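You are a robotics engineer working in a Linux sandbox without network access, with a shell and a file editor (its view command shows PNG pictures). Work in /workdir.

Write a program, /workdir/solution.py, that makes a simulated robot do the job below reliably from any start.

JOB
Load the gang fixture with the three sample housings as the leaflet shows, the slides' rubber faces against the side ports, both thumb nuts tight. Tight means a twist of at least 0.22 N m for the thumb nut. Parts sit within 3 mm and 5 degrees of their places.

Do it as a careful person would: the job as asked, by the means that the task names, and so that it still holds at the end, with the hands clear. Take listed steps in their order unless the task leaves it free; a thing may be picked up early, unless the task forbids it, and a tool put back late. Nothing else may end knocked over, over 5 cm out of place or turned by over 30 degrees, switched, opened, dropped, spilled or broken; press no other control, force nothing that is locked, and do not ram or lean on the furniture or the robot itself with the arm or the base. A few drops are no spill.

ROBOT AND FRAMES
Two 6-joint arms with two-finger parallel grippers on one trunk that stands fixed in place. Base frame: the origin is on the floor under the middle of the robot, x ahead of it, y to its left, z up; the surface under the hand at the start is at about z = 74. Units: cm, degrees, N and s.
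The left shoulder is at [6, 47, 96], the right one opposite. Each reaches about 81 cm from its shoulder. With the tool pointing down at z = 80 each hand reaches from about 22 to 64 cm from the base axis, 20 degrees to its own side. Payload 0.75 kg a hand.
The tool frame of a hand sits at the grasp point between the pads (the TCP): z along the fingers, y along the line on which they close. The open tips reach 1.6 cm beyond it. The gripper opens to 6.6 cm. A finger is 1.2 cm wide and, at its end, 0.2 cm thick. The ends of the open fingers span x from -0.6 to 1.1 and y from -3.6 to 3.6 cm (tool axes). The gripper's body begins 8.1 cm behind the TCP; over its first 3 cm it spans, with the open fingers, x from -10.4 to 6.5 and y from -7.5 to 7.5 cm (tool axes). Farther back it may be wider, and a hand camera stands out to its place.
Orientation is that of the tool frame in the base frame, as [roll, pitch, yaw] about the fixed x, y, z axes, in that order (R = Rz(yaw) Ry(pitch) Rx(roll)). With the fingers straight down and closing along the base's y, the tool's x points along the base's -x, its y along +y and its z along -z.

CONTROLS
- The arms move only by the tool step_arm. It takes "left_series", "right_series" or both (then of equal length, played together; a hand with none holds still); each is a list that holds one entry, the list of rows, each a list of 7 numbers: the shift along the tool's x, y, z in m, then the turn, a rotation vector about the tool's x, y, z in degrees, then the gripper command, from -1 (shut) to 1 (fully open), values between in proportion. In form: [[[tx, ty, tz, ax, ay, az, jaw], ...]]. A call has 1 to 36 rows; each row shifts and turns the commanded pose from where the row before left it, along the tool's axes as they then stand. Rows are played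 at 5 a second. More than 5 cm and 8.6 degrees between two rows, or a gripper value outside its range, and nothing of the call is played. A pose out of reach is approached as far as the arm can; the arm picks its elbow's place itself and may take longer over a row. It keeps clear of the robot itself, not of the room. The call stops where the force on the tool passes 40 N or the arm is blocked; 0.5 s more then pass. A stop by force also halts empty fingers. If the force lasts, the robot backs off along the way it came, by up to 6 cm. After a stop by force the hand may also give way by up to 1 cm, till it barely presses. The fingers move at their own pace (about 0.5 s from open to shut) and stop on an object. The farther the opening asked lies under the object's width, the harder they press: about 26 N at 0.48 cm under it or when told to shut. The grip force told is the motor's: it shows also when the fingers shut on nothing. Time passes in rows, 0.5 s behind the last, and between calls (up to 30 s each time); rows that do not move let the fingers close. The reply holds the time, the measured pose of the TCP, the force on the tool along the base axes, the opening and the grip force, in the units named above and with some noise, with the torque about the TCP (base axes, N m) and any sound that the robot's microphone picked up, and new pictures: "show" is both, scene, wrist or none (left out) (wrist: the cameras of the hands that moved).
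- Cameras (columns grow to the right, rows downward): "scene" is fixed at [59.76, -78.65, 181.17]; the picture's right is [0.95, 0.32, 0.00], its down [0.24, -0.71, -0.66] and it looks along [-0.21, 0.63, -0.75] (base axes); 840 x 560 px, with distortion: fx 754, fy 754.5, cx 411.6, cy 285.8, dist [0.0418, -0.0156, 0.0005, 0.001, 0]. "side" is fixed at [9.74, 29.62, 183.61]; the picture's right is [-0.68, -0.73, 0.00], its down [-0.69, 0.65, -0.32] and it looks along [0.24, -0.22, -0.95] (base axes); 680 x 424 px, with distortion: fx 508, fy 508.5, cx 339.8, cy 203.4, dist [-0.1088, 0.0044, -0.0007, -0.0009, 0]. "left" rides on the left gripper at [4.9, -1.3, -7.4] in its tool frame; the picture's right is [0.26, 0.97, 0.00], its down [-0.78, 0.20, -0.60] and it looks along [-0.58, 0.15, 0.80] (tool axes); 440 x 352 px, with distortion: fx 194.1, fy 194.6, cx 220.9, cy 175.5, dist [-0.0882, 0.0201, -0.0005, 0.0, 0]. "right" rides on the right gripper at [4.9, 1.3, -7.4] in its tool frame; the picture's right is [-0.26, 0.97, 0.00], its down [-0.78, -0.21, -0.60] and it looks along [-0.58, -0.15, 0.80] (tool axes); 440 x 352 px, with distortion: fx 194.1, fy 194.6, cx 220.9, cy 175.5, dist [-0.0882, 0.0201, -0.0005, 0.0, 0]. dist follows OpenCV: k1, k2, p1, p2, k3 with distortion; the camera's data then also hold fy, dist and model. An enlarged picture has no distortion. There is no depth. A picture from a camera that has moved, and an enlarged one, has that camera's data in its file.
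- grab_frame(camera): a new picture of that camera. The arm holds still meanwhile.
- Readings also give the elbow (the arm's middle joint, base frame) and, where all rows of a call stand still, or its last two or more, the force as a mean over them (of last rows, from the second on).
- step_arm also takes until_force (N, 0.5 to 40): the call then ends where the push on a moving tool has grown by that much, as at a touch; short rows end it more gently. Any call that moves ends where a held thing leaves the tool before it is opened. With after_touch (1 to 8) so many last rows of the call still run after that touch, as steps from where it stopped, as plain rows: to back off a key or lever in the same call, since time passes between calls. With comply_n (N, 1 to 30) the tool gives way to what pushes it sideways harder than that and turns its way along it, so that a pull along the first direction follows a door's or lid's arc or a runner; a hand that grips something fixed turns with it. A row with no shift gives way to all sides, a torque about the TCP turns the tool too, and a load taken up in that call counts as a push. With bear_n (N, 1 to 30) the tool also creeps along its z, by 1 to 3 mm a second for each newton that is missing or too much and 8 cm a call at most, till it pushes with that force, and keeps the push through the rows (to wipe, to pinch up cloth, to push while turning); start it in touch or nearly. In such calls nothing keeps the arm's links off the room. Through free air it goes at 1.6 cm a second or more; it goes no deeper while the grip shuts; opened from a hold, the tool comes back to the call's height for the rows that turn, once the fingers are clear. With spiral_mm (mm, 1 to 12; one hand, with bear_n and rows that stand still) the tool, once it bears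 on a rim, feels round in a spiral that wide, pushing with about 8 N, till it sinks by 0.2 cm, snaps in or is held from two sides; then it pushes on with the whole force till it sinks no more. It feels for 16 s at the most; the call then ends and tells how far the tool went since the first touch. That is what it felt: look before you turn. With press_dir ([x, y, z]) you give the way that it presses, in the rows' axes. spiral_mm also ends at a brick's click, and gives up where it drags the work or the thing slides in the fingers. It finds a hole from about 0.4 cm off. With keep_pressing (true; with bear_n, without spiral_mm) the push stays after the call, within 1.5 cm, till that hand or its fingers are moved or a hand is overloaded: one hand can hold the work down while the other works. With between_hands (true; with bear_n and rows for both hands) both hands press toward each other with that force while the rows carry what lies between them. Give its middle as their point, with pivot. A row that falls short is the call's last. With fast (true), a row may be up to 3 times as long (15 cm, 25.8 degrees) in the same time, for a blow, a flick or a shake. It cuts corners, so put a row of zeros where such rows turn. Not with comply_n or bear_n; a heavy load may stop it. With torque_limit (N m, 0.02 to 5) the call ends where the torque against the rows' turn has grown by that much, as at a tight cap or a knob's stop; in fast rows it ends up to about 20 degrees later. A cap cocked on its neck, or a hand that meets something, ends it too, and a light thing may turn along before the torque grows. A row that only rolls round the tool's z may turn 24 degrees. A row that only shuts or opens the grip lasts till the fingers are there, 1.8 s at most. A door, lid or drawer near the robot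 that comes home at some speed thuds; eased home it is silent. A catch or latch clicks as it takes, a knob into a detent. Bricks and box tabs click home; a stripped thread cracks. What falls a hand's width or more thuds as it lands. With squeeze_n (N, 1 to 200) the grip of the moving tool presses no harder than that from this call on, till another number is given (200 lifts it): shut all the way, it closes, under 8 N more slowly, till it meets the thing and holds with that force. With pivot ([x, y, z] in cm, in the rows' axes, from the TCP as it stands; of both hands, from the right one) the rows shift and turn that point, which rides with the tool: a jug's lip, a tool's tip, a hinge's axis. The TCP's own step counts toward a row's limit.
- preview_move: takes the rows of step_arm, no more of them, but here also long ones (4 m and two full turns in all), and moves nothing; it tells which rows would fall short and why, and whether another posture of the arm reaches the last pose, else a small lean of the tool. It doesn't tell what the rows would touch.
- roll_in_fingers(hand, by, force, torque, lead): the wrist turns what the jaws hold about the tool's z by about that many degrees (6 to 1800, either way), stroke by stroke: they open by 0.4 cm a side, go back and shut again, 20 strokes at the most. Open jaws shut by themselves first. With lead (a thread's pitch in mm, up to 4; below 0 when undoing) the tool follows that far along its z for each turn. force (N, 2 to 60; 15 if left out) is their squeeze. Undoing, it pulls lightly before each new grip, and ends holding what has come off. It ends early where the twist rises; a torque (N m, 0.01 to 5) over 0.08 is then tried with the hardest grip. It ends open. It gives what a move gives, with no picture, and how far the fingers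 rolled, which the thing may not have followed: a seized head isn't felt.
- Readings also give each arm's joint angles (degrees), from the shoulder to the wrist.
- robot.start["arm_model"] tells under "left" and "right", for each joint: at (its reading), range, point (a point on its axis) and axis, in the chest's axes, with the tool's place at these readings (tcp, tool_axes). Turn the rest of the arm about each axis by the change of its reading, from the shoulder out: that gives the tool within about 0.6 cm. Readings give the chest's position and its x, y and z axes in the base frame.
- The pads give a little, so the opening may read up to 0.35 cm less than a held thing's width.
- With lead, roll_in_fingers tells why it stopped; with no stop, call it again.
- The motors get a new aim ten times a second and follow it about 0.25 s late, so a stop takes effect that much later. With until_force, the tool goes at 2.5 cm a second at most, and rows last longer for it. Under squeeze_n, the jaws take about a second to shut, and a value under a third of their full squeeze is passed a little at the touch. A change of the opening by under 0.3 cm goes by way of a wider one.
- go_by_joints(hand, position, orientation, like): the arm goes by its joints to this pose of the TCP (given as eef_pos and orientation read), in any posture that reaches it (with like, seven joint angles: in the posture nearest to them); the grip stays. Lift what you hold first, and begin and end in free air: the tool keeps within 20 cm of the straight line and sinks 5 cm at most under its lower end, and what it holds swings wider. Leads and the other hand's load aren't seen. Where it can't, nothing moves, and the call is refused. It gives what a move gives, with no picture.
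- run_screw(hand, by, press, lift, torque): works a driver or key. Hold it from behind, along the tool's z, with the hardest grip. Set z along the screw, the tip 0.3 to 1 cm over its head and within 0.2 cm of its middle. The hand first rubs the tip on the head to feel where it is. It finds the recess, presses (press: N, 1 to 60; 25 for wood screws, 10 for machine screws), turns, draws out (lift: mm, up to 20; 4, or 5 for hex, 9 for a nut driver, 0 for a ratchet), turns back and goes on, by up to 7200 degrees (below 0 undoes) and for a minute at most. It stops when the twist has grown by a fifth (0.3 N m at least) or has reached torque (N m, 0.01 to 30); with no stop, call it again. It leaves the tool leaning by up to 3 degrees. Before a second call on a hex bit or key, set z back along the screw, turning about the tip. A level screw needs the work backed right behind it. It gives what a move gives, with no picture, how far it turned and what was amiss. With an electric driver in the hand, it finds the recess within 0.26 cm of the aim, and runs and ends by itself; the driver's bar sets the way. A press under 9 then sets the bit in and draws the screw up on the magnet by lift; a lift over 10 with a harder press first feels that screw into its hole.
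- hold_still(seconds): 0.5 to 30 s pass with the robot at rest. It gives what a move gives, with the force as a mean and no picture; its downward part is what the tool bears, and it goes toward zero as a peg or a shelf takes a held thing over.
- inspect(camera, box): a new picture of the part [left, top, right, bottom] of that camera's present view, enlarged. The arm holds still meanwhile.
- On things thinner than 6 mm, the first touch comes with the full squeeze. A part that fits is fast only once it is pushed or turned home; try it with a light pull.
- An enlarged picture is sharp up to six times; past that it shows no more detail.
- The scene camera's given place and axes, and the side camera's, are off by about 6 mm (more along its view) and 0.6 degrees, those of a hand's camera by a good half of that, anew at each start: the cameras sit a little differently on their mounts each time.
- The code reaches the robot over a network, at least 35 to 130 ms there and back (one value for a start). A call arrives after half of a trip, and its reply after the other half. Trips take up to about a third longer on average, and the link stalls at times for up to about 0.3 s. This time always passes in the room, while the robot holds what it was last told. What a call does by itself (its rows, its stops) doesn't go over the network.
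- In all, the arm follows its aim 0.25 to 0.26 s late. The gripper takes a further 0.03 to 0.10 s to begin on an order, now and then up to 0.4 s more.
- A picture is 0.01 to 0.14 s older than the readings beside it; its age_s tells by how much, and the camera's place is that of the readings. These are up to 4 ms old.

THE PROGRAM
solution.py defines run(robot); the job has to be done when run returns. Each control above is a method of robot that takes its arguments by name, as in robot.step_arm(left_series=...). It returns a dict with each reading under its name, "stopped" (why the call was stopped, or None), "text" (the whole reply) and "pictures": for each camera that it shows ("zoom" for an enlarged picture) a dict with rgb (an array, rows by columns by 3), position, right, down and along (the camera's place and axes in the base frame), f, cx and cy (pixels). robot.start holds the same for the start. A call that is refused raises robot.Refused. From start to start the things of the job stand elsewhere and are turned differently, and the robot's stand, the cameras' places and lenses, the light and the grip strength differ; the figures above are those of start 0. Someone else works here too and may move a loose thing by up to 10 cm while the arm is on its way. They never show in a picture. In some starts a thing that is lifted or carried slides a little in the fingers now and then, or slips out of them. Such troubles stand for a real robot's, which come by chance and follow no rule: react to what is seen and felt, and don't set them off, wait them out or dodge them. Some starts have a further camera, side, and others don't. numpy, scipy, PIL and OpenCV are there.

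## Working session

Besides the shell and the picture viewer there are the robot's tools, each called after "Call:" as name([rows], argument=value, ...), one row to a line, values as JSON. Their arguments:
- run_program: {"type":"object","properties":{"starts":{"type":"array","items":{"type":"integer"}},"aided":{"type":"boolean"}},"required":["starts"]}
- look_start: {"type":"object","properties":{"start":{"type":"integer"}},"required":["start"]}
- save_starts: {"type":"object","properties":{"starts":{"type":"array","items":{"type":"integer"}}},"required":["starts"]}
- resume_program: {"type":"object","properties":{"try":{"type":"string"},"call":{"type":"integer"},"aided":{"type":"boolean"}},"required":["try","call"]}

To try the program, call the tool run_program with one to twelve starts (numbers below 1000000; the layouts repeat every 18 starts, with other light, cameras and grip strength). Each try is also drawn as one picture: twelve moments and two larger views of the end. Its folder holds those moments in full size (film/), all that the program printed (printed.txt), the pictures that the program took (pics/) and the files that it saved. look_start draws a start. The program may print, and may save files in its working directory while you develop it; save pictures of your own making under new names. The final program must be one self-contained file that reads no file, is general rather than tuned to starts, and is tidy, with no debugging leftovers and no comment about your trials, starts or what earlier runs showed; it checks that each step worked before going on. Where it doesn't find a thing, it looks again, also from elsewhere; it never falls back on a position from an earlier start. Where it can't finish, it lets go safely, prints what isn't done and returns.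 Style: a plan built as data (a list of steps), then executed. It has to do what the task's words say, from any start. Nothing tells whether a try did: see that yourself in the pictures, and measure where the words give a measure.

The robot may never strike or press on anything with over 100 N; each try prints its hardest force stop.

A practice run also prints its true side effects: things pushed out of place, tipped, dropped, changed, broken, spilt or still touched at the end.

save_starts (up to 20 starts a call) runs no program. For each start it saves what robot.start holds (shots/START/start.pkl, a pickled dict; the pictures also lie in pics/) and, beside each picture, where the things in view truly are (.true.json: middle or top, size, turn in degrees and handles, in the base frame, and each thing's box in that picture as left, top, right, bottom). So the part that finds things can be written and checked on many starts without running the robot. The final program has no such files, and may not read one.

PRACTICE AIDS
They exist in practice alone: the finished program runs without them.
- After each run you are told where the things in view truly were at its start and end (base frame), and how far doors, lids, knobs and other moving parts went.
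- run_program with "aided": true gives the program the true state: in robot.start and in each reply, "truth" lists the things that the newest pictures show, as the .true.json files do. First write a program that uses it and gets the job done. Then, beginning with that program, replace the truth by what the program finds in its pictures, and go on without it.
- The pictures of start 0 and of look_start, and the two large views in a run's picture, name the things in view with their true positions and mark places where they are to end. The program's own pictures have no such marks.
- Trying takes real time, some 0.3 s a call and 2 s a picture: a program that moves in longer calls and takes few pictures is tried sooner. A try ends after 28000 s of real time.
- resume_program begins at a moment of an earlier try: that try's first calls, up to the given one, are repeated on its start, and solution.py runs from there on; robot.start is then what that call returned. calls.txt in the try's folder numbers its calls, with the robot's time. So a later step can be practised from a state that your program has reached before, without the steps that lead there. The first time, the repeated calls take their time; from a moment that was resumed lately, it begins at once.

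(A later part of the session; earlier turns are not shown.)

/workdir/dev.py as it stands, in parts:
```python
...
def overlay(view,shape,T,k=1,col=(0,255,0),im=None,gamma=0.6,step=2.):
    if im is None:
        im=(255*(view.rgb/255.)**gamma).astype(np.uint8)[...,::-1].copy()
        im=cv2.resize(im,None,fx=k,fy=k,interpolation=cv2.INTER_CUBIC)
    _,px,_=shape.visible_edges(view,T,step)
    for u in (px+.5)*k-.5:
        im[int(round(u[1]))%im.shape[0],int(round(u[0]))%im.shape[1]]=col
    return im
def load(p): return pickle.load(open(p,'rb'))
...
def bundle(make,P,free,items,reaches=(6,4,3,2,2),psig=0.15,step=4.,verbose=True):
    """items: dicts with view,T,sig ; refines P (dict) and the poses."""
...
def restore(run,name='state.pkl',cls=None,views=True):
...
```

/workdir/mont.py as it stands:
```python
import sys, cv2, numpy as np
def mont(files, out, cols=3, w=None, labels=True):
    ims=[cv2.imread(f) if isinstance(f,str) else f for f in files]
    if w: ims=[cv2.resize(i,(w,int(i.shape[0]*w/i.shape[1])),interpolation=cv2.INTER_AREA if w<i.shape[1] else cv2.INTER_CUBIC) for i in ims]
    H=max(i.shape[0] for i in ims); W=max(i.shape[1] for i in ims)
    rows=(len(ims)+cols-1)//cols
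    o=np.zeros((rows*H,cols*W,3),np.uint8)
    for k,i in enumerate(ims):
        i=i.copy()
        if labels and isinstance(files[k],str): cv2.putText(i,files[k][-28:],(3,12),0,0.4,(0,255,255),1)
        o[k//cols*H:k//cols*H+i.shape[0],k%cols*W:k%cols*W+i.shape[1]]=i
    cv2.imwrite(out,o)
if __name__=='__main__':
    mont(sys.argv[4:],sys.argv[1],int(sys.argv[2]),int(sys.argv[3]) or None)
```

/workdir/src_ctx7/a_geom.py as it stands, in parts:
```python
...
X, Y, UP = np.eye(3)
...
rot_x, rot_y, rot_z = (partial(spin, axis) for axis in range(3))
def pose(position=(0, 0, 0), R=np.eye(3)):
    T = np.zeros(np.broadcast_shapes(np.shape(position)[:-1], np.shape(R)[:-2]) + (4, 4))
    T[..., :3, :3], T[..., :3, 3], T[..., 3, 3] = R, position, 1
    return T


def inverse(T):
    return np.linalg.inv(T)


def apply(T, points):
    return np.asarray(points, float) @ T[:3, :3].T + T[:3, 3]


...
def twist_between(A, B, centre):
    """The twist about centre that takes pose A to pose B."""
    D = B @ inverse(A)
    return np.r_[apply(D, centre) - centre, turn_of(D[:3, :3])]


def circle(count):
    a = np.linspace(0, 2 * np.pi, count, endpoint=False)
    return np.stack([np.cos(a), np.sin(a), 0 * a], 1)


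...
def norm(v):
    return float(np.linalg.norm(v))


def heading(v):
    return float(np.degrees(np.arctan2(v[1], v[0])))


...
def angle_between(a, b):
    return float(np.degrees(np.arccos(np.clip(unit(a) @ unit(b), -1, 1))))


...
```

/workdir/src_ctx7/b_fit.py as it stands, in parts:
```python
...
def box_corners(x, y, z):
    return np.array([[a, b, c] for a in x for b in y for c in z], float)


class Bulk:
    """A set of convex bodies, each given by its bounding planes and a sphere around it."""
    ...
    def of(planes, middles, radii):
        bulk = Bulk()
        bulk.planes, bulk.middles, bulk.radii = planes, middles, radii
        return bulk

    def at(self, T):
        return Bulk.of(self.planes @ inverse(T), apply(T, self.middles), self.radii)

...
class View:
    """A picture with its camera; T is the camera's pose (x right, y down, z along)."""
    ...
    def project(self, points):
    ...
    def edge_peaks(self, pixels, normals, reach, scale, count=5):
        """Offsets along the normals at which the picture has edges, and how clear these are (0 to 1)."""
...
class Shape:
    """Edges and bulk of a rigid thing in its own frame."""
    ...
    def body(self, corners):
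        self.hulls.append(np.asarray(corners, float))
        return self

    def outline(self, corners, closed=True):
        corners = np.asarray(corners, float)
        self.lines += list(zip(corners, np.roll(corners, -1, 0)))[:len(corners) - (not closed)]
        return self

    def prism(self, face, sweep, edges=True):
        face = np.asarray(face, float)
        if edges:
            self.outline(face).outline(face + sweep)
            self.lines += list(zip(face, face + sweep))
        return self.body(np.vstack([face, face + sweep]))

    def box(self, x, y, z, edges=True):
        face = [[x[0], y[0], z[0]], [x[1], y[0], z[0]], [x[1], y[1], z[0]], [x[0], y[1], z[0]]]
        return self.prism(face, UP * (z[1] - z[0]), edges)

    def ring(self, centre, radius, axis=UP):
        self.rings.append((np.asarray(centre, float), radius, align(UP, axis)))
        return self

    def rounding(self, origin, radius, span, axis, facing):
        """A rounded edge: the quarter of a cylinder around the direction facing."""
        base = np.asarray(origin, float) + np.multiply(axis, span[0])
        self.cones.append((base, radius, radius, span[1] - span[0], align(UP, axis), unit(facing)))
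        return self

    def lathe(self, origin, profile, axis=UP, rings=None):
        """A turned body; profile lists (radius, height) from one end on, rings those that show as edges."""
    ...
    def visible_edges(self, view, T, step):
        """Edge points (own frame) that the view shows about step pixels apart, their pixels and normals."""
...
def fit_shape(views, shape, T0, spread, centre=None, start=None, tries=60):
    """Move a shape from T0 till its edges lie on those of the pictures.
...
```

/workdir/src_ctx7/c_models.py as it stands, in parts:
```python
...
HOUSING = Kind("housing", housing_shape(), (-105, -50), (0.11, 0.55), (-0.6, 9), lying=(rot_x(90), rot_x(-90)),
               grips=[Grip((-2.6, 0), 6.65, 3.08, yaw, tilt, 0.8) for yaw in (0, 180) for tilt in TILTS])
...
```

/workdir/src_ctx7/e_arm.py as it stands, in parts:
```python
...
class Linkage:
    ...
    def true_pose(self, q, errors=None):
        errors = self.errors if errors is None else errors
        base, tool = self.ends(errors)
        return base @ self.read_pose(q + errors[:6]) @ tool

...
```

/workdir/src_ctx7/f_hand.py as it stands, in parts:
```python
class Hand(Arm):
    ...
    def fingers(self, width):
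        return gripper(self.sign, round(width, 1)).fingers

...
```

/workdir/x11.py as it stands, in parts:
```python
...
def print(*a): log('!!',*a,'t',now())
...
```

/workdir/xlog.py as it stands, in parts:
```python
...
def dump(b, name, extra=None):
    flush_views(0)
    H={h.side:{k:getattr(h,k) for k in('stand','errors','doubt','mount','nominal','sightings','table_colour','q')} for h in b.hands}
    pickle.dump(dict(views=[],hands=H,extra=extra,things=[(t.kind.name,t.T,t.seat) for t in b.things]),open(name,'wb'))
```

```bash
cd /workdir && cat > t31.py <<'E'
from dev import *
import sys
# gather housing views with their fitted poses
items=[]
for r in sorted(glob.glob('runs/03[0-3]_start*')):
    run=r[5:]
    if not os.path.exists(r+'/state.pkl'): continue
    try: b=restore(run)
    except Exception as e: print(run,e); continue
    for v in b.views:
        if hasattr(v,'fitted') and v.fitted[0]=='housing':
            T=v.fitted[2]; e=apply(inverse(T),v.eye)-[-1,0,6]
            tool=v.hand.true_pose(v.q); fing=v.hand.fingers(v.width).at(tool)
            d={k:x for k,x in v.__dict__.items() if k not in('hand','blurred','blockers')}
            d['rgb']=cv2.imencode('.png',v.rgb)[1]
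            items.append(dict(run=run,n=v.number,d=d,fing=(fing.planes,fing.middles,fing.radii),T=T,T0=v.fitted[1],az=heading(e),el=90-angle_between(e,UP),dist=norm(e),w=v.width))
pickle.dump(items,open('tmp/hviews.pkl','wb'))
print(len(items))
for i,it in enumerate(items): print(i,it['run'][:3]+it['run'][9:],it['n'],int(it['az']),int(it['el']),int(it['dist']),round(it['w'],1),round(it['T'][2,3],1),end=' | ')
E
python3 t31.py
```

```text
155
0 0331 27 -172 62 16 4.1 0.0 | 1 0331 28 -174 49 12 3.1 7.3 | 2 0331 30 -174 60 16 4.0 2.5 | 3 0331 31 179 48 15 4.0 2.2 | 4 0331 32 -176 32 11 3.1 7.6 | 5 0331 34 -177 49 15 4.0 2.3 | 6 0331 35 173 44 13 4.1 2.2 | 7 0331 36 173 31 11 3.1 7.4 | 8 0331 38 173 47 14 4.0 2.3 | 9 0331 39 13 76 15 4.0 0.2 | 10 0331 40 14 70 10 3.1 7.4 | 11 0331 42 13 70 10 3.1 7.6 | 12 0331 44 13 71 10 3.1 7.1 | 13 0331 46 13 71 10 3.1 8.0 | 14 0331 48 28 78 15 4.0 2.3 | 15 0331 49 -176 48 15 4.0 2.3 | 16 0331 50 -175 33 12 3.1 7.6 | 17 0331 51 -174 32 12 3.1 4.0 | 18 0331 52 -174 46 15 4.0 0.0 | 19 0331 53 -174 47 15 4.0 0.0 | 20 0331 54 -176 33 12 3.1 7.3 | 21 0331 56 173 51 16 4.0 2.3 | 22 0331 57 176 43 14 4.0 2.3 | 23 0331 58 174 33 11 3.2 7.7 | 24 0331 60 174 31 11 3.2 7.0 | 25 0331 62 175 36 11 3.1 8.3 | 26 0331 63 174 36 11 3.1 4.0 | 27 0331 64 174 51 14 4.0 0.2 | 28 0331 65 -158 78 16 4.0 0.0 | 29 0331 66 -159 73 11 3.1 6.4 | 30 0331 68 -157 79 17 4.0 2.2 | 31 0331 69 9 60 12 4.0 0.2 | 32 0331 70 8 49 9 3.1 3.2 | 33 0331 71 7 61 13 4.0 0.1 | 34 0331 72 -173 62 16 4.0 0.0 | 35 0331 73 -173 49 12 3.2 7.3 | 36 0331 75 -175 49 12 3.1 8.0 | 37 0331 77 -174 61 16 4.1 2.5 | 38 03311 0 -172 47 14 4.1 -0.0 | 39 03311 1 -172 32 11 3.2 6.8 | 40 03311 3 -170 48 14 4.0 2.4 | 41 03311 4 173 42 13 4.1 2.4 | 42 03311 5 172 29 11 3.1 7.6 | 43 03311 7 172 46 14 4.0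 2.3 | 44 03311 8 -173 48 14 4.0 -0.0 | 45 03311 9 -172 32 11 3.1 7.2 | 46 03311 11 -173 29 11 3.1 7.4 | 47 03311 13 -169 48 14 4.0 2.4 | 48 03311 14 -169 63 15 4.0 0.1 | 49 03311 15 -171 49 11 3.1 7.5 | 50 03311 17 -170 60 15 4.0 2.4 | 51 03312 3 -173 61 15 4.1 0.0 | 52 03312 4 -173 51 11 3.1 7.0 | 53 03312 6 -172 62 15 4.0 2.4 | 54 03312 7 -173 67 15 4.0 0.0 | 55 03312 8 -171 55 11 3.1 7.2 | 56 03312 10 -168 65 15 4.0 2.4 | 57 03312 11 72 86 15 4.0 -0.0 | 58 03312 12 64 84 10 3.1 7.5 | 59 03312 14 76 85 15 4.0 2.2 | 60 03312 34 -169 68 15 2.7 2.3 | 61 03312 38 -177 66 14 2.7 2.3 | 62 03312 40 -177 66 13 2.7 2.3 | 63 03312 42 -177 66 13 2.7 2.2 | 64 03312 44 -177 66 13 2.7 2.2 | 65 03312 46 -178 67 13 2.7 2.2 | 66 03312 48 -177 66 13 2.7 2.3 | 67 03312 50 -178 67 13 2.7 2.2 | 68 03312 52 -177 66 13 2.7 2.3 | 69 03315 3 -171 61 15 4.0 0.1 | 70 03315 4 -170 49 11 3.1 7.1 | 71 03315 6 -169 59 15 4.0 2.3 | 72 03315 7 -169 67 16 4.0 0.1 | 73 03315 8 -169 55 11 3.1 7.4 | 74 03315 10 -166 65 15 4.0 2.4 | 75 03315 11 -169 67 16 4.0 0.1 | 76 03315 12 -169 55 11 3.1 7.2 | 77 03315 14 -167 65 15 4.0 2.4 | 78 03315 35 -168 68 14 2.7 2.3 | 79 03315 39 -49 81 15 2.7 2.2 | 80 03315 43 -175 57 13 2.7 2.1 | 81 03317 27 -168 62 15 4.0 0.4 | 82 03317 28 -170 50 11 3.1 7.2 | 83 03317 30 -170 50 11 3.1 7.4 | 84 03317 32 -169 61 15 4.0 2.5 | 85 03317 33 -168 64 15 4.0 0.2 | 86 03317 34 -168 57 11 3.1 7.3 | 87 03317 36 -166 66 15 4.0 2.5 | 88 03317 37 -170 62 15 4.0 0.2 | 89 03317 38 -170 50 11 3.1 7.4 | 90 03317 40 -169 61 15 4.0 2.4 | 91 03317 58 -50 81 16 2.7 2.2 | 92 03317 62 -179 65 14 2.6 2.4 | 93 03317 64 -175 64 14 2.6 2.4 | 94 03317 66 -176 67 14 2.6 2.2 | 95 03317 68 -177 67 14 2.6 2.3 | 96 03317 70 -178 66 14 2.6 2.4 | 97 03317 72 -177 66 14 2.6 2.3 | 98 03317 74 -177 67 14 2.6 2.3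 | 99 03317 76 -177 66 14 2.6 2.4 | 100 0332 6 -169 62 15 4.0 0.1 | 101 0332 7 -169 51 11 3.1 7.2 | 102 0332 9 -167 62 16 4.0 2.4 | 103 0332 10 -171 67 15 4.0 0.1 | 104 0332 11 -167 58 11 3.1 7.6 | 105 0332 13 -167 66 16 4.0 2.4 | 106 0332 14 -169 64 16 4.0 0.1 | 107 0332 15 -169 51 11 3.1 7.2 | 108 0332 17 -167 62 15 4.0 2.3 | 109 0332 35 -170 64 15 2.7 2.3 | 110 0332 39 -139 57 13 2.7 2.2 | 111 0332 43 -16 78 16 2.7 2.3 | 112 0333 3 -172 49 14 4.1 -0.0 | 113 0333 4 -172 34 11 3.1 7.3 | 114 0333 6 -171 52 15 4.0 2.5 | 115 0333 7 172 41 13 4.1 2.4 | 116 0333 8 173 30 11 3.1 7.8 | 117 0333 10 172 47 14 4.0 2.3 | 118 0333 11 -172 50 15 4.0 -0.1 | 119 0333 12 -172 34 11 3.1 7.1 | 120 0333 14 -171 49 15 4.0 2.4 | 121 0333 15 -169 63 16 4.0 -0.1 | 122 0333 16 -169 51 11 3.1 7.7 | 123 0333 18 -168 61 15 4.0 2.3 | 124 0334 27 -171 58 15 4.1 0.1 | 125 0334 28 -171 45 11 3.1 7.2 | 126 0334 30 -169 59 16 4.0 2.3 | 127 0334 31 -166 69 16 4.0 0.1 | 128 0334 32 -168 58 11 3.1 7.1 | 129 0334 34 -165 67 15 4.1 2.4 | 130 0334 35 -169 62 15 4.1 0.1 | 131 0334 36 -170 51 11 3.1 7.3 | 132 0334 38 -169 62 15 4.0 2.3 | 133 0336 30 -169 63 15 4.0 0.1 | 134 0336 31 -170 52 10 3.1 7.3 | 135 0336 33 -168 63 15 4.0 2.4 | 136 0336 34 -169 69 15 4.0 0.2 | 137 0336 35 -168 57 10 3.1 7.5 | 138 0336 37 -164 67 15 4.0 2.3 | 139 0336 38 -169 63 15 4.0 0.1 | 140 0336 39 -169 52 10 3.1 7.6 | 141 0336 41 -167 63 15 4.0 2.4 | 142 0336 59 -162 75 15 2.6 2.3 | 143 0336 66 172 75 15 2.6 2.2 | 144 0336 70 -155 53 12 2.6 2.2 | 145 0337 3 -173 47 14 4.1 -0.0 | 146 0337 4 -172 32 11 3.1 7.4 | 147 0337 6 -171 47 14 4.0 2.4 | 148 0337 7 173 41 14 4.1 2.4 | 149 0337 8 173 30 11 3.1 7.7 | 150 0337 10 173 47 14 4.1 2.4 | 151 0337 11 -173 47 14 4.0 -0.1 | 152 0337 12 -172 32 11 3.1 6.9 | 153 0337 14 -170 50 15 4.1 2.3 |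 154 0337 15 -171 62 15 4.1 0.0 | 
```

```bash
cd /workdir && cat > hv.py <<'E'
from dev import *
HV=load('tmp/hviews.pkl')
def hview(i):
    it=HV[i]; v=View.__new__(View); v.__dict__.update(it['d']); v.rgb=cv2.imdecode(it['d']['rgb'],1); v.blurred={}; v.blockers=Bulk.of(*it['fing']); return v,it['T']
def crop(v,T,shape,k=None,size=(640,512),draw=None,gamma=1.2):
    px=v.project(apply(T,shape.corners)); lo=np.clip(px.min(0)-8,0,v.size); hi=np.clip(px.max(0)+8,0,v.size)
    k=min(size[0]/(hi[0]-lo[0]),size[1]/(hi[1]-lo[1]))
    im=overlay(v,draw or shape,T,k,(0,0,255),gamma=gamma,step=(3/k if draw else 1e4))
    im=im[int(lo[1]*k):int(hi[1]*k),int(lo[0]*k):int(hi[0]*k)][:size[1],:size[0]]
    return im
E
python3 - <<'E'
from hv import *
ims=[]
for i in (145,146,148,149,51,73):
    v,T=hview(i); print(v.size,v.f); ims.append(crop(v,T,HOUSING.shape,size=(520,640)))
mont(ims,'tmp/a.png',3)
E
```

```text
[440 351] [313.3 313.3]
[440 351] [248.9 248.9]
[440 351] [320.8 320.8]
[440 351] [259.7 259.7]
[440 351] [259.6 259.6]
[440 351] [195.8 195.8]
```

View /workdir/tmp/a.png

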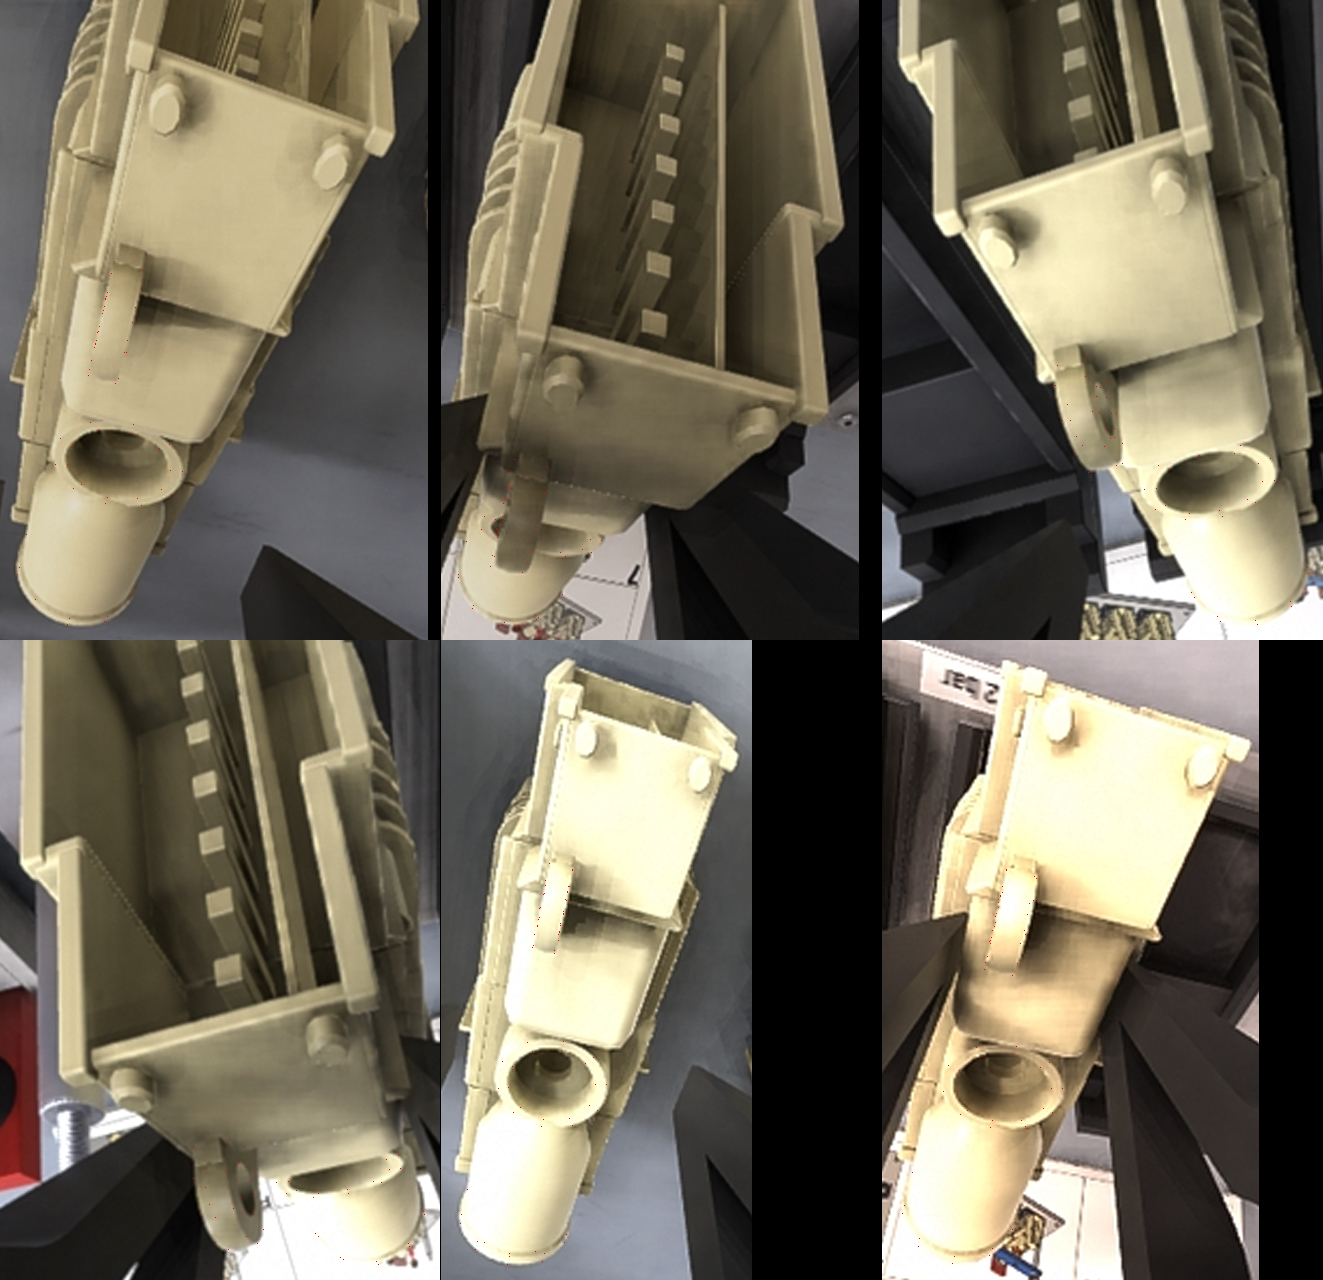

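```bash
cd /workdir && cat >> hv.py <<'E'
def rect(v,T,axis,val,lo,hi,k=70):
    a,b=[i for i in range(3) if i!=axis]
    A,B=np.meshgrid(np.arange(lo[0],hi[0],1/k),np.arange(hi[1],lo[1],-1/k)); P=np.zeros(A.shape+(3,)); P[...,a]=A;P[...,b]=B;P[...,axis]=val
    px=v.project(apply(T,P)).astype(np.float32); im=cv2.remap(v.rgb,px,None,cv2.INTER_CUBIC)[...,::-1].copy()
    im=cv2.convertScaleAbs(im,alpha=240/np.percentile(im,99))
    for x in np.arange(np.ceil(lo[0]),hi[0]):
        for y in np.arange(np.ceil(lo[1]),hi[1]):
            cv2.circle(im,(int((x-lo[0])*k),int((hi[1]-y)*k)),2,(0,0,255),-1)
        cv2.putText(im,str(int(x)),(int((x-lo[0])*k),12),0,.45,(0,255,255),1)
    for y in np.arange(np.ceil(lo[1]),hi[1]): cv2.putText(im,str(int(y)),(0,int((hi[1]-y)*k)),0,.45,(0,255,255),1)
    return im
E
python3 - <<'E'
from hv import *
a=[rect(*hview(i),0,-7.36,(-2.4,1),(2.4,10)) for i in (146,149,4,116)]
b=[rect(*hview(i),2,9.15,(-7.8,-2.2),(-3,2.2)) for i in (145,148,54,58)]
cv2.imwrite('tmp/a.png',np.vstack([np.hstack(a),np.hstack(b)]))
E
```

```text
(no output)
```

View /workdir/tmp/a.png

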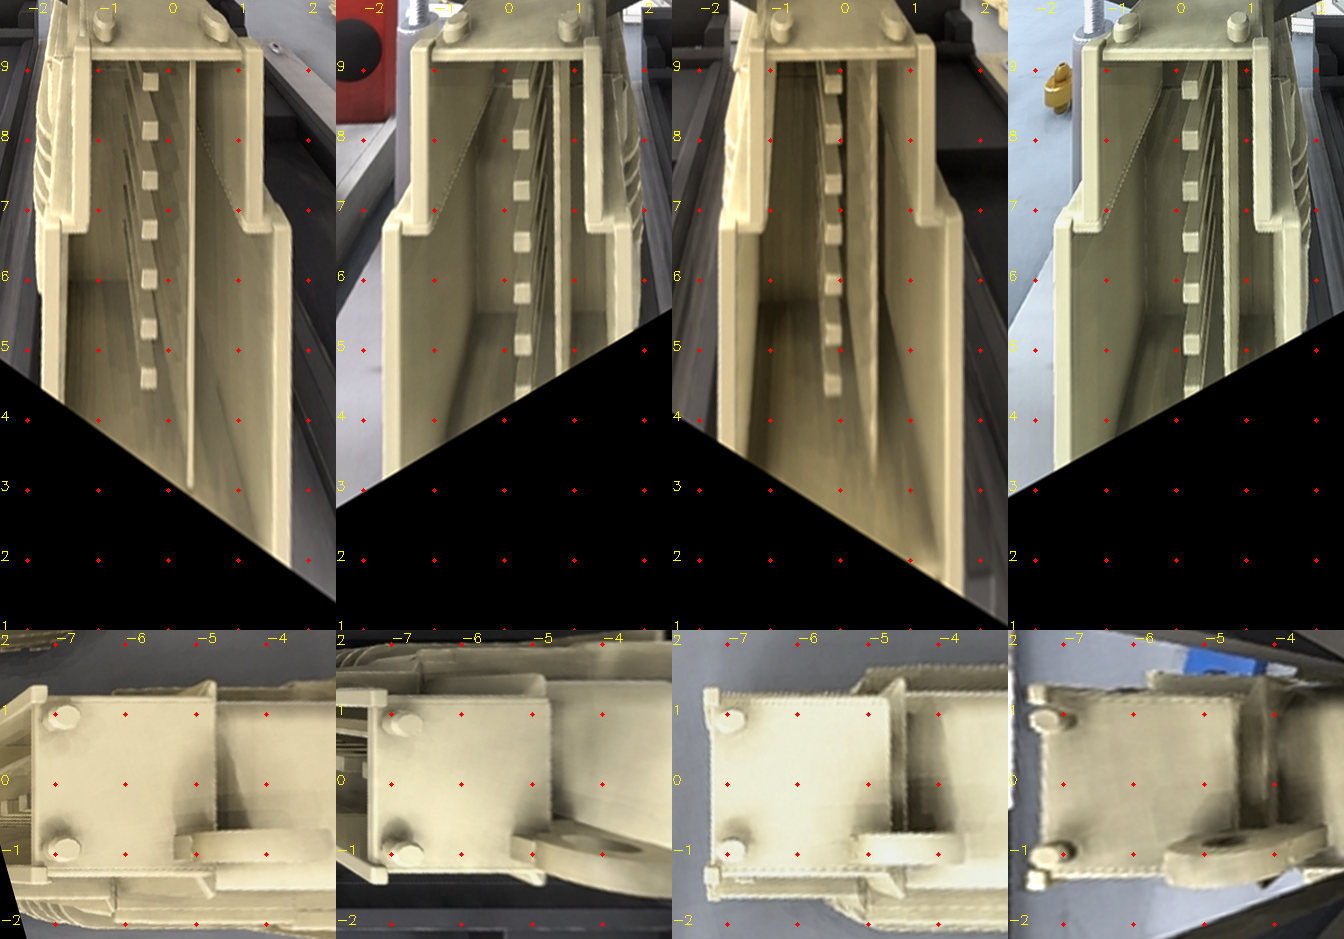

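```bash
cd /workdir && cat > housing3.py <<'E'
from hv import *
H3=dict(xp=.53,zp=7.93,rp=1.42,ri=1.15,zt=6.93,r1=1.11,x2=3.51,r2=1.8,x3=6.93,r3=1.93,x4=7.4,r4=1.49,bx=-1.04,by=1.54,bz=8.41,br=.46,
 ex=-4.5,ey0=-1.1,ey1=-.7,ez=9.6,er=.72,eh=.35,ky=2.03,kz=6.27,kx=2.29,ry=1.88,ax1=7.13,ay=2.55,az=3.17,
 e0=-7.36,e1=-7.15,u0=1.12,u1=1.33,uz=9.35,l0=1.5,l1=1.73,lz=6.82,lzb=6.66,l00=1.43,cx0=-7.25,cx1=-4.75,cy=1.22,cz=9.27,czb=9.07,
 px=-6.98,py=.92,pr=.17,pz=9.6,qx=-6.4,qy=0.,qw=.11,qz=8.2,qp=.78,dx=-6.4,dy=.55,wy=1.65)
def makeh(P):
    g=type('P',(),P); s=Shape()
    s.lathe([g.xp,0,0],[(g.rp,6.2),(g.rp,g.zp)],rings=(1,)).ring([g.xp,0,g.zp],g.ri)
    s.lathe([0,0,g.zt],[(g.r1,1.85),(g.r2,g.x2),(g.r2,g.x3),(g.r3,g.x3),(g.r3,g.x4)],X,(3,4)).ring([g.x4,0,g.zt],g.r4,X)
    s.body(np.vstack([box_corners((-4.7,g.bx),(g.br-g.by,g.by-g.br),(6.2,g.bz-g.br)),box_corners((-4.7,g.bx-g.br),(-g.by,g.by),(6.2,g.bz-g.br)),box_corners((-4.7,g.bx-g.br),(g.br-g.by,g.by-g.br),(g.bz,))]))
    s.rounding([g.bx-g.br,0,g.bz-g.br],g.br,(g.br-g.by,g.by-g.br),Y,[1,0,1])
    s.lathe([g.ex,0,g.ez],[(g.er,g.ey0),(g.er,g.ey1)],Y).ring([g.ex,g.ey0,g.ez],g.eh,Y).ring([g.ex,g.ey1,g.ez],g.eh,Y)
    s.box((-4.75,g.kx),(-g.ky,g.ky),(g.az,g.kz),False).outline([[-4.75,-g.ky,g.kz],[g.kx,-g.ky,g.kz],[g.kx,g.ky,g.kz],[-4.75,g.ky,g.kz]],False)
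    base=[[x,k*y,1.6] for k in(-1,1) for x,y in((-4.6,g.ay),(6.5,g.ay),(g.ax1,1.95))]
    s.prism(base,(g.az-1.6)*UP,edges=False).box((-4.,0.),(-g.ay,g.ay),(0,1.6),edges=False)
    for z in(1.75,g.az): s.outline([[g.ax1,-1.95,z],[g.ax1,1.95,z]],False)
    s.box((g.cx0,g.cx1),(-g.cy,g.cy),(g.czb,g.cz),False).box((-5.0,-4.7),(-g.cy,g.cy),(g.l00,g.czb),False)
    s.outline([[g.cx0,-g.cy,g.cz],[g.cx0,g.cy,g.cz],[g.cx1,g.cy,g.cz],[g.cx1,-g.cy,g.cz]]).outline([[g.cx0,-g.u0,g.czb],[g.cx0,g.u0,g.czb]],False)
    for k in(-1,1):
        s.rounding([0,k*(g.by-g.br),g.bz-g.br],g.br,(-4.5,g.bx-g.br),X,[0,k,1])
        s.rounding([g.bx-g.br,k*(g.by-g.br),0],g.br,(6.2,g.bz-g.br),UP,[1,k,0])
        for x0,x1,y,z in((g.kx,5.9,g.ry,g.kz),(-3.8,0,g.ay,0),(1.8,6.5,g.ay,1.75),(-3.8,6.5,g.ay,g.az),(g.e1,-4.75,g.wy,g.lz-.03)):
            s.outline([[x0,k*y,z],[x1,k*y,z]],False)
        s.box((g.e0,g.e1),(k*g.u0,k*g.u1),(g.lz,g.uz)).box((g.e0,g.e1),(k*g.l0,k*g.l1),(g.l00,g.lz))
        s.outline([[g.cx0,k*g.u0,g.lzb],[g.cx0,k*g.l0,g.lzb]],False)
        s.box((g.cx0,-4.75),(k*(g.u0+.03),k*g.cy),(g.lz,g.czb),False).box((g.cx0,-4.75),(k*(g.l0+.03),k*g.wy),(g.l00,g.lz-.04),False)
        s.lathe([g.px,k*g.py,0],[(g.pr,g.cz),(g.pr,g.pz)],rings=(1,))
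    for n in range(7):
        z=g.qz-n*g.qp; s.outline([[g.qx,g.qy+a*g.qw,z+b*g.qw] for a,b in((-1,-1),(-1,1),(1,1),(1,-1))])
    s.outline([[g.dx,g.dy,2.2],[g.dx,g.dy,g.czb-.1]],False)
    return s
if __name__=='__main__':
    S=makeh(H3); ims=[]
    for i in (145,146,148,149,51,116):
        v,T=hview(i); f=fit_shape([v],S,T,[.15,.1,.15,.5,.5,.5]); print(f.share,twist_between(T,f.T,T[:3,3])); ims.append(crop(v,f.T,S,size=(520,640),draw=S))
    mont(ims,'tmp/a.png',3)
E
python3 housing3.py
```

```text
0.6805555555555556 [-0.2  -0.08  0.11 -0.65  0.38  0.18]
0.5067873303167421 [ 0.    0.02 -0.02  0.08 -0.07  0.01]
0.5021459227467812 [ 0.03 -0.03  0.   -0.19 -0.36  0.17]
0.5278637770897833 [-0.11  0.06  0.04  0.21  0.06 -0.29]
0.642962962962963 [-0.02 -0.06  0.01 -0.45  0.08  0.02]
0.5659509202453987 [-0.08  0.04  0.01  0.15  0.13 -0.07]
```

View /workdir/tmp/a.png

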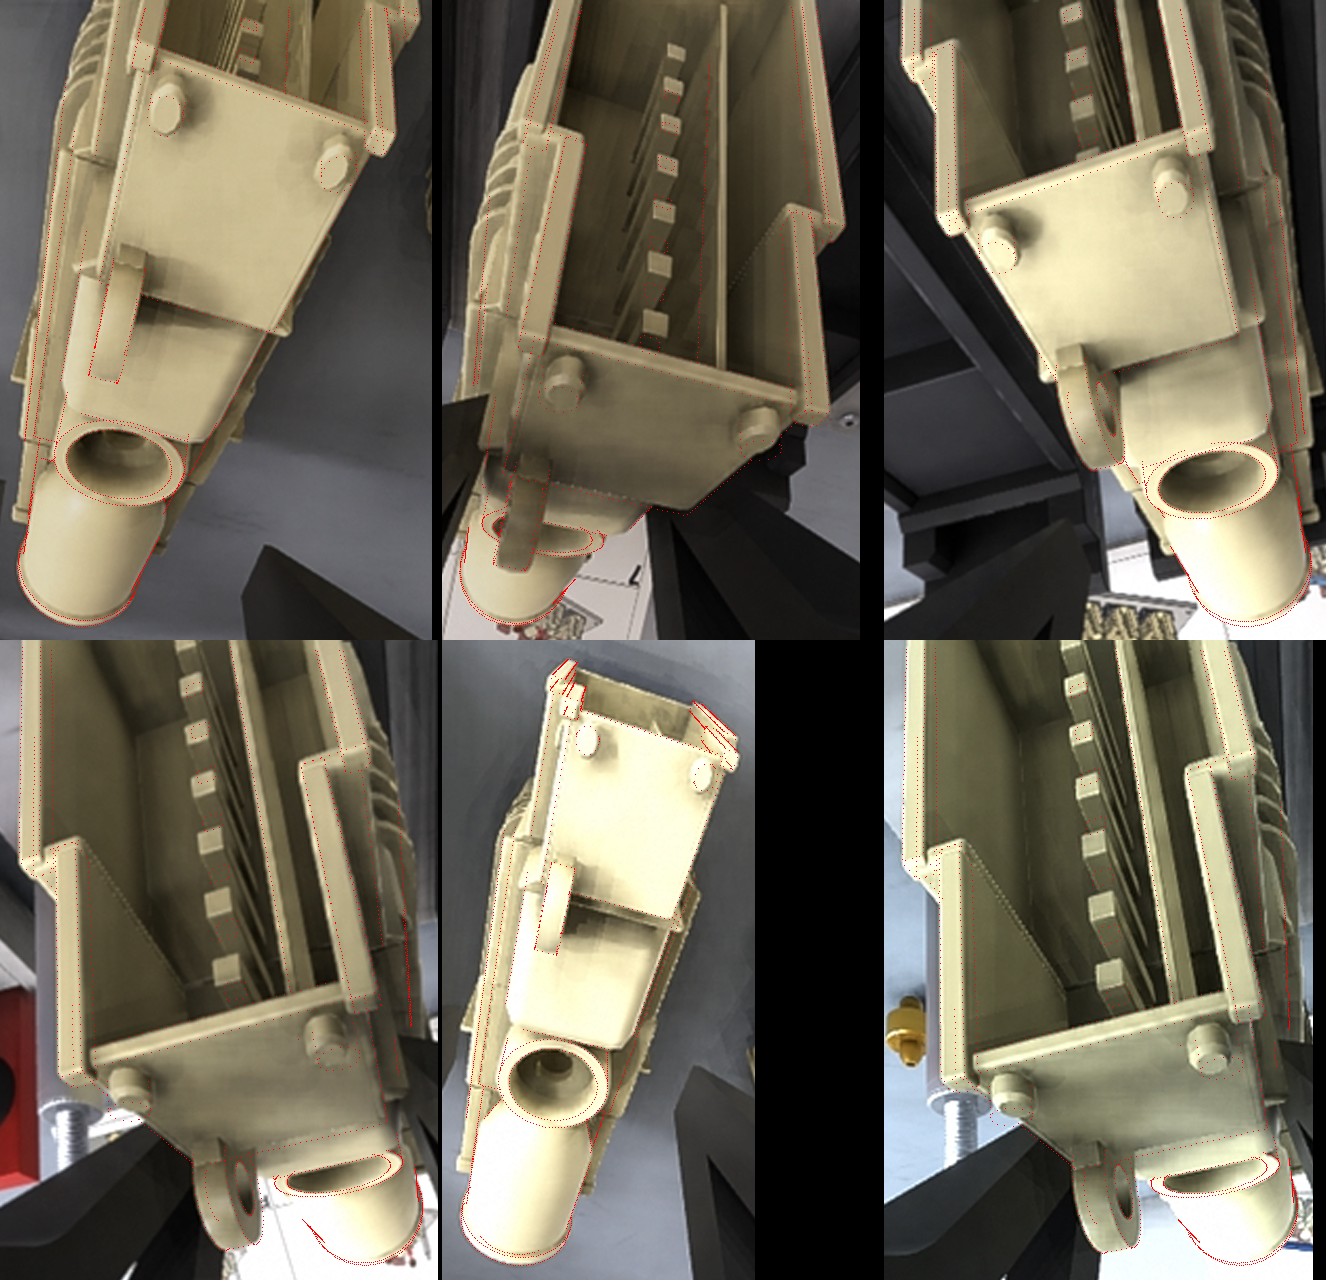

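```bash
cd /workdir && cat > t32.py <<'E'
from housing3 import *
P=dict(H3); P.update(qx=-6.6,qz=8.03,qp=.89,qw=.13,dx=-6.6,dy=.74,pr=.2)
S=makeh(P); items=[]
good=[i for i,it in enumerate(HV) if i not in(153,) and it['w']>2.9 and not(it['run'].endswith('t1') and it['n']>41)]
for i in good[::3]+[146,149,148,145,4,116,42,9,10,57,58,59,79,111,110,144,91,28,31]:
    v,T=hview(i); held=HV[i]['w']<3.5 and HV[i]['w']>2.9
    f=fit_shape([v],S,T,[.2,.1,.2,.5,.7,.5],tries=100); v.blurred={}
    T0=T.copy()
    if not held:
        T0=pose([*T[:2,3],0 if T[2,3]<1.2 else 2.2],rot_z(heading(T[:,0])))
    sig=[.3,.3,.3,.6,1,1] if held else [.3,.3,.12,.3,.3,1]
    if f.share>.5: items.append(dict(view=v,T=f.T,T0=T0,tw=twist_between(T0,f.T,T0[:3,3]),sig=sig,i=i,held=held))
print(len(items))
fixed=('xp','x4','ax1','l00')
P=bundle(makeh,P,[k for k in P if k not in fixed],items,reaches=(6,5,4,3,3,2,2),psig=.06)
print(np.round([it['share'] for it in items],2)); print(np.mean([it['tw'] for it in items if not it['held']],0),np.std([it['tw'] for it in items if not it['held']],0))
pickle.dump((P,[(it['i'],it['T']) for it in items]),open('tmp/h3.pkl','wb'))
S=makeh(P); D={it['i']:it for it in items}
mont([crop(D[i]['view'],D[i]['T'],S,size=(520,640),draw=S) for i in (145,146,148,149,58,110) if i in D],'tmp/a.png',3)
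E
time python3 t32.py
```

```text
48
6 0.6665660957050051
5 0.698702985790149
4 0.7058860689473075
3 0.7112068910066741
3 0.7201154445271968
2 0.7252547150761312
2 0.7282265569636469
zp=7.941, rp=1.487, ri=1.101, zt=6.979, r1=1.135, x2=3.530, r2=1.811, x3=6.983, r3=1.962, r4=1.952, bx=-1.064, by=1.548, bz=8.494, br=0.467(?0.02), ex=-4.533, ey0=-1.085, ey1=-0.677, ez=9.651, er=0.729, eh=0.356, ky=2.104, kz=6.276(?0.02), kx=2.333, ry=1.676, ay=2.749, az=3.290(?0.03), e0=-7.361, e1=-7.166, u0=1.128, u1=1.403, uz=9.331, l0=1.546, l1=1.824, lz=6.710, lzb=6.525, cx0=-7.279, cx1=-4.698, cy=1.299, cz=9.186, czb=9.069, px=-6.985, py=0.913, pr=0.159, pz=9.520, qx=-6.585, qy=0.010, qw=0.156, qz=8.035(?0.02), qp=0.883, dx=-6.516, dy=0.853, wy=1.796
[0.73 0.64 0.67 0.74 0.73 0.73 0.78 0.74 0.75 0.78 0.8  0.71 0.75 0.78 0.73 0.82 0.79 0.83 0.81 0.7  0.77 0.82 0.8  0.82 0.81 0.76 0.77 0.75 0.78 0.72 0.78 0.67 0.65
 0.65 0.76 0.55 0.63 0.74 0.67 0.59 0.74 0.63 0.75 0.64 0.57 0.62 0.75 0.73]
[ 0.03  0.06 -0.    0.03  0.05  0.01] [0.05 0.1  0.08 0.18 0.12 0.14]
real	1m6.472s
user	1m5.199s
sys	0m1.167s
```

View /workdir/tmp/a.png

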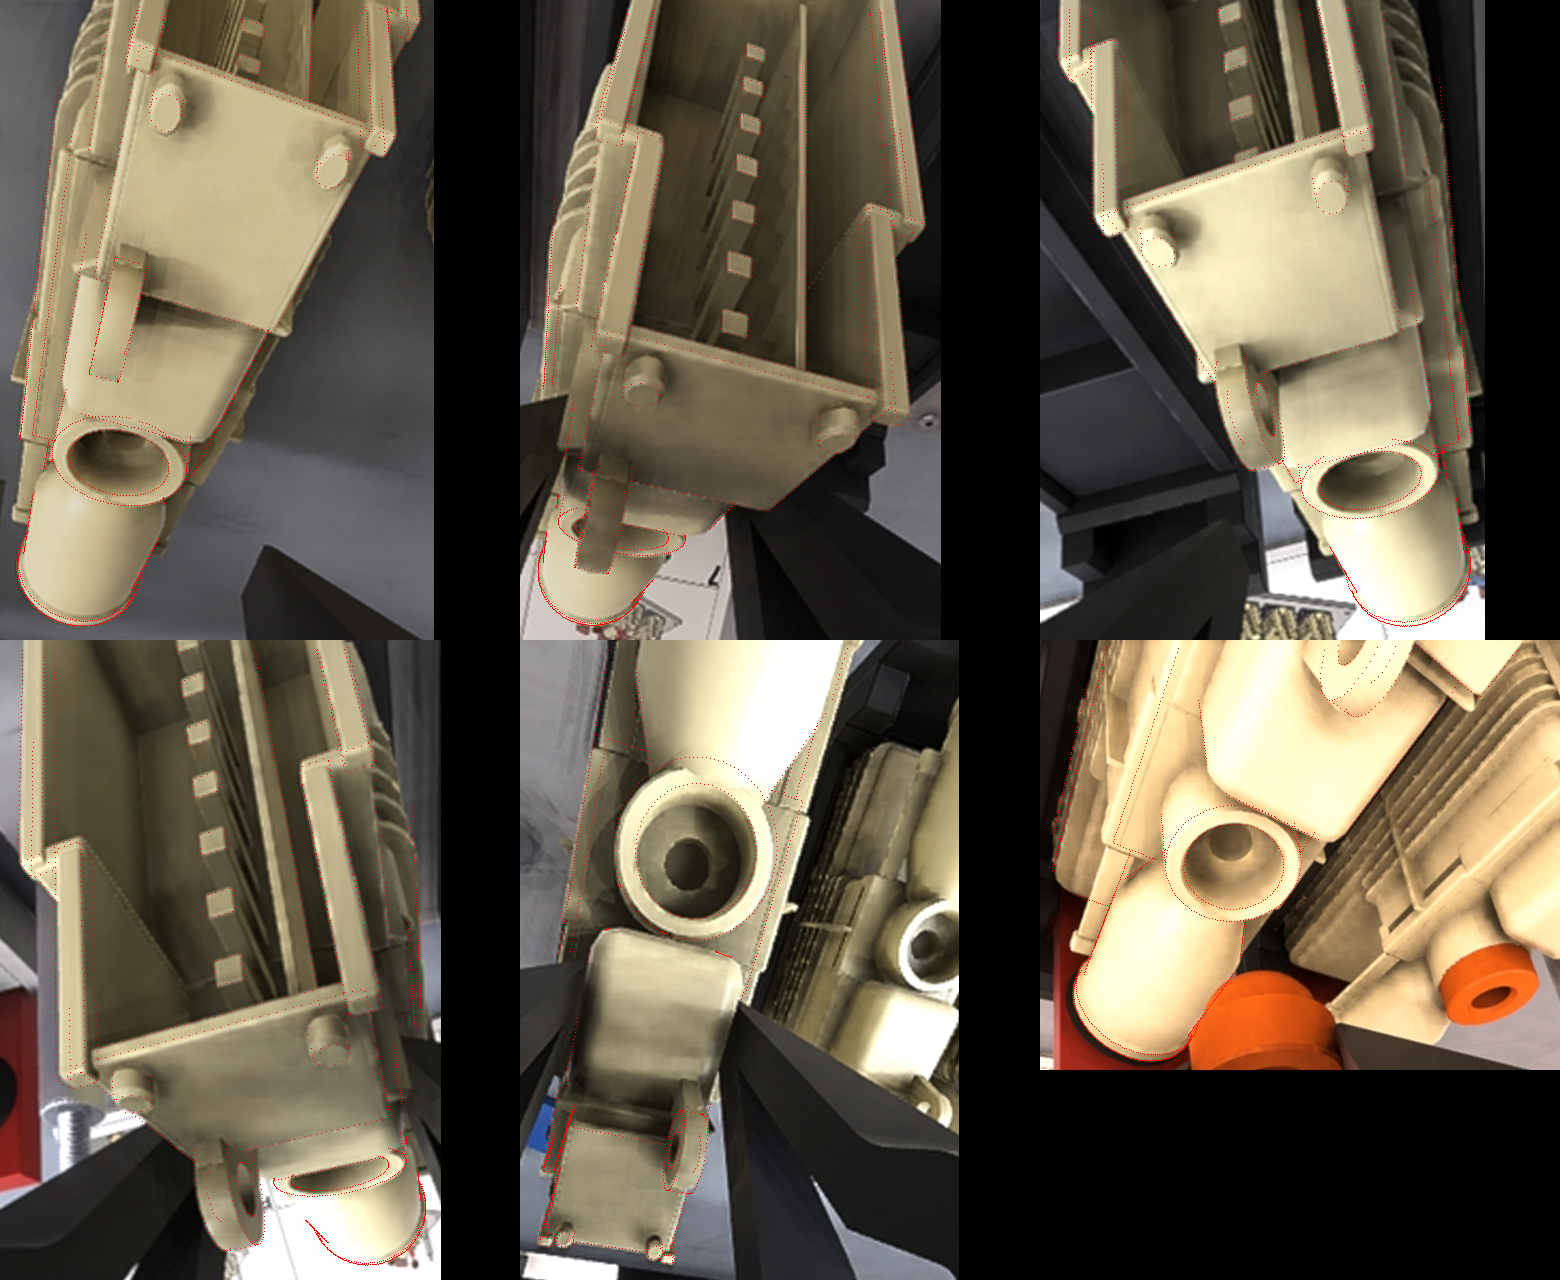

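```bash
cd /workdir && cat > t33.py <<'E'
from housing3 import *
P,poses=load('tmp/h3.pkl'); P.update(r4=1.49,ay=2.55,az=3.17,ry=1.88)
S=makeh(P)
prims=[('line',k) for k in range(len(S.lines))]+[('ring',k) for k in range(len(S.rings))]+[('cone',k) for k in range(len(S.cones))]
st=np.zeros((len(prims),3))
for i,T in poses:
    v,_=hview(i)
    for j,(t,k) in enumerate(prims):
        s=Shape(); s.hulls=S.hulls; s.bulk=S.bulk; s.middle=S.middle
        getattr(s,t+'s').append(getattr(S,t+'s')[k])
        try: _,px,n=s.visible_edges(v,T,4)
        except Exception: continue
        if len(px):
            o,m=v.edge_peaks(px,n,2,1,2); st[j]+=len(px),((abs(o)<1.1)&(m>.33)).any(1).sum(),1
for (t,k),(n,h,c) in zip(prims,st):
    x=getattr(S,t+'s')[k]
    if n>60 and (h/n<.6 or n>500): print(t,k,int(n),round(h/n,2),np.round(x[0],2),np.round(x[1],2))
print(st[:,1].sum()/st[:,0].sum())
E
python3 t33.py
```

```text
line 0 1002 0.55 [-4.75 -2.1   6.28] [ 2.33 -2.1   6.28]
line 1 190 0.54 [ 2.33 -2.1   6.28] [2.33 2.1  6.28]
line 2 1053 0.42 [2.33 2.1  6.28] [-4.75  2.1   6.28]
line 10 442 0.5 [ 2.33 -1.88  6.28] [ 5.9  -1.88  6.28]
line 13 1088 0.34 [-3.8  -2.55  3.17] [ 6.5  -2.55  3.17]
line 24 177 0.5 [-7.17 -1.13  6.71] [-7.17 -1.13  9.33]
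line 36 483 0.46 [-7.17 -1.55  1.43] [-7.17 -1.55  6.71]
line 37 271 0.44 [-7.17 -1.82  1.43] [-7.17 -1.82  6.71]
line 40 292 0.56 [2.33 1.88 6.28] [5.9  1.88 6.28]
line 43 750 0.34 [-3.8   2.55  3.17] [6.5  2.55 3.17]
line 54 192 0.53 [-7.17  1.13  6.71] [-7.17  1.13  9.33]
line 66 355 0.36 [-7.17  1.55  1.43] [-7.17  1.55  6.71]
ring 0 1683 0.62 [0.53 0.   7.94] 1.49
ring 1 1259 0.68 [0.53 0.   7.94] 1.1
ring 2 1118 0.61 [6.98 0.   6.98] 1.96
ring 3 988 0.82 [7.4  0.   6.98] 1.96
ring 4 186 0.36 [7.4  0.   6.98] 1.49
ring 5 606 0.77 [-4.53 -1.08  9.65] 0.73
ring 6 612 0.71 [-4.53 -0.68  9.65] 0.73
cone 2 1149 0.79 [3.53 0.   6.98] 1.81
cone 5 112 0.54 [-4.53 -1.08  9.65] 0.73
0.6828644501278772
```

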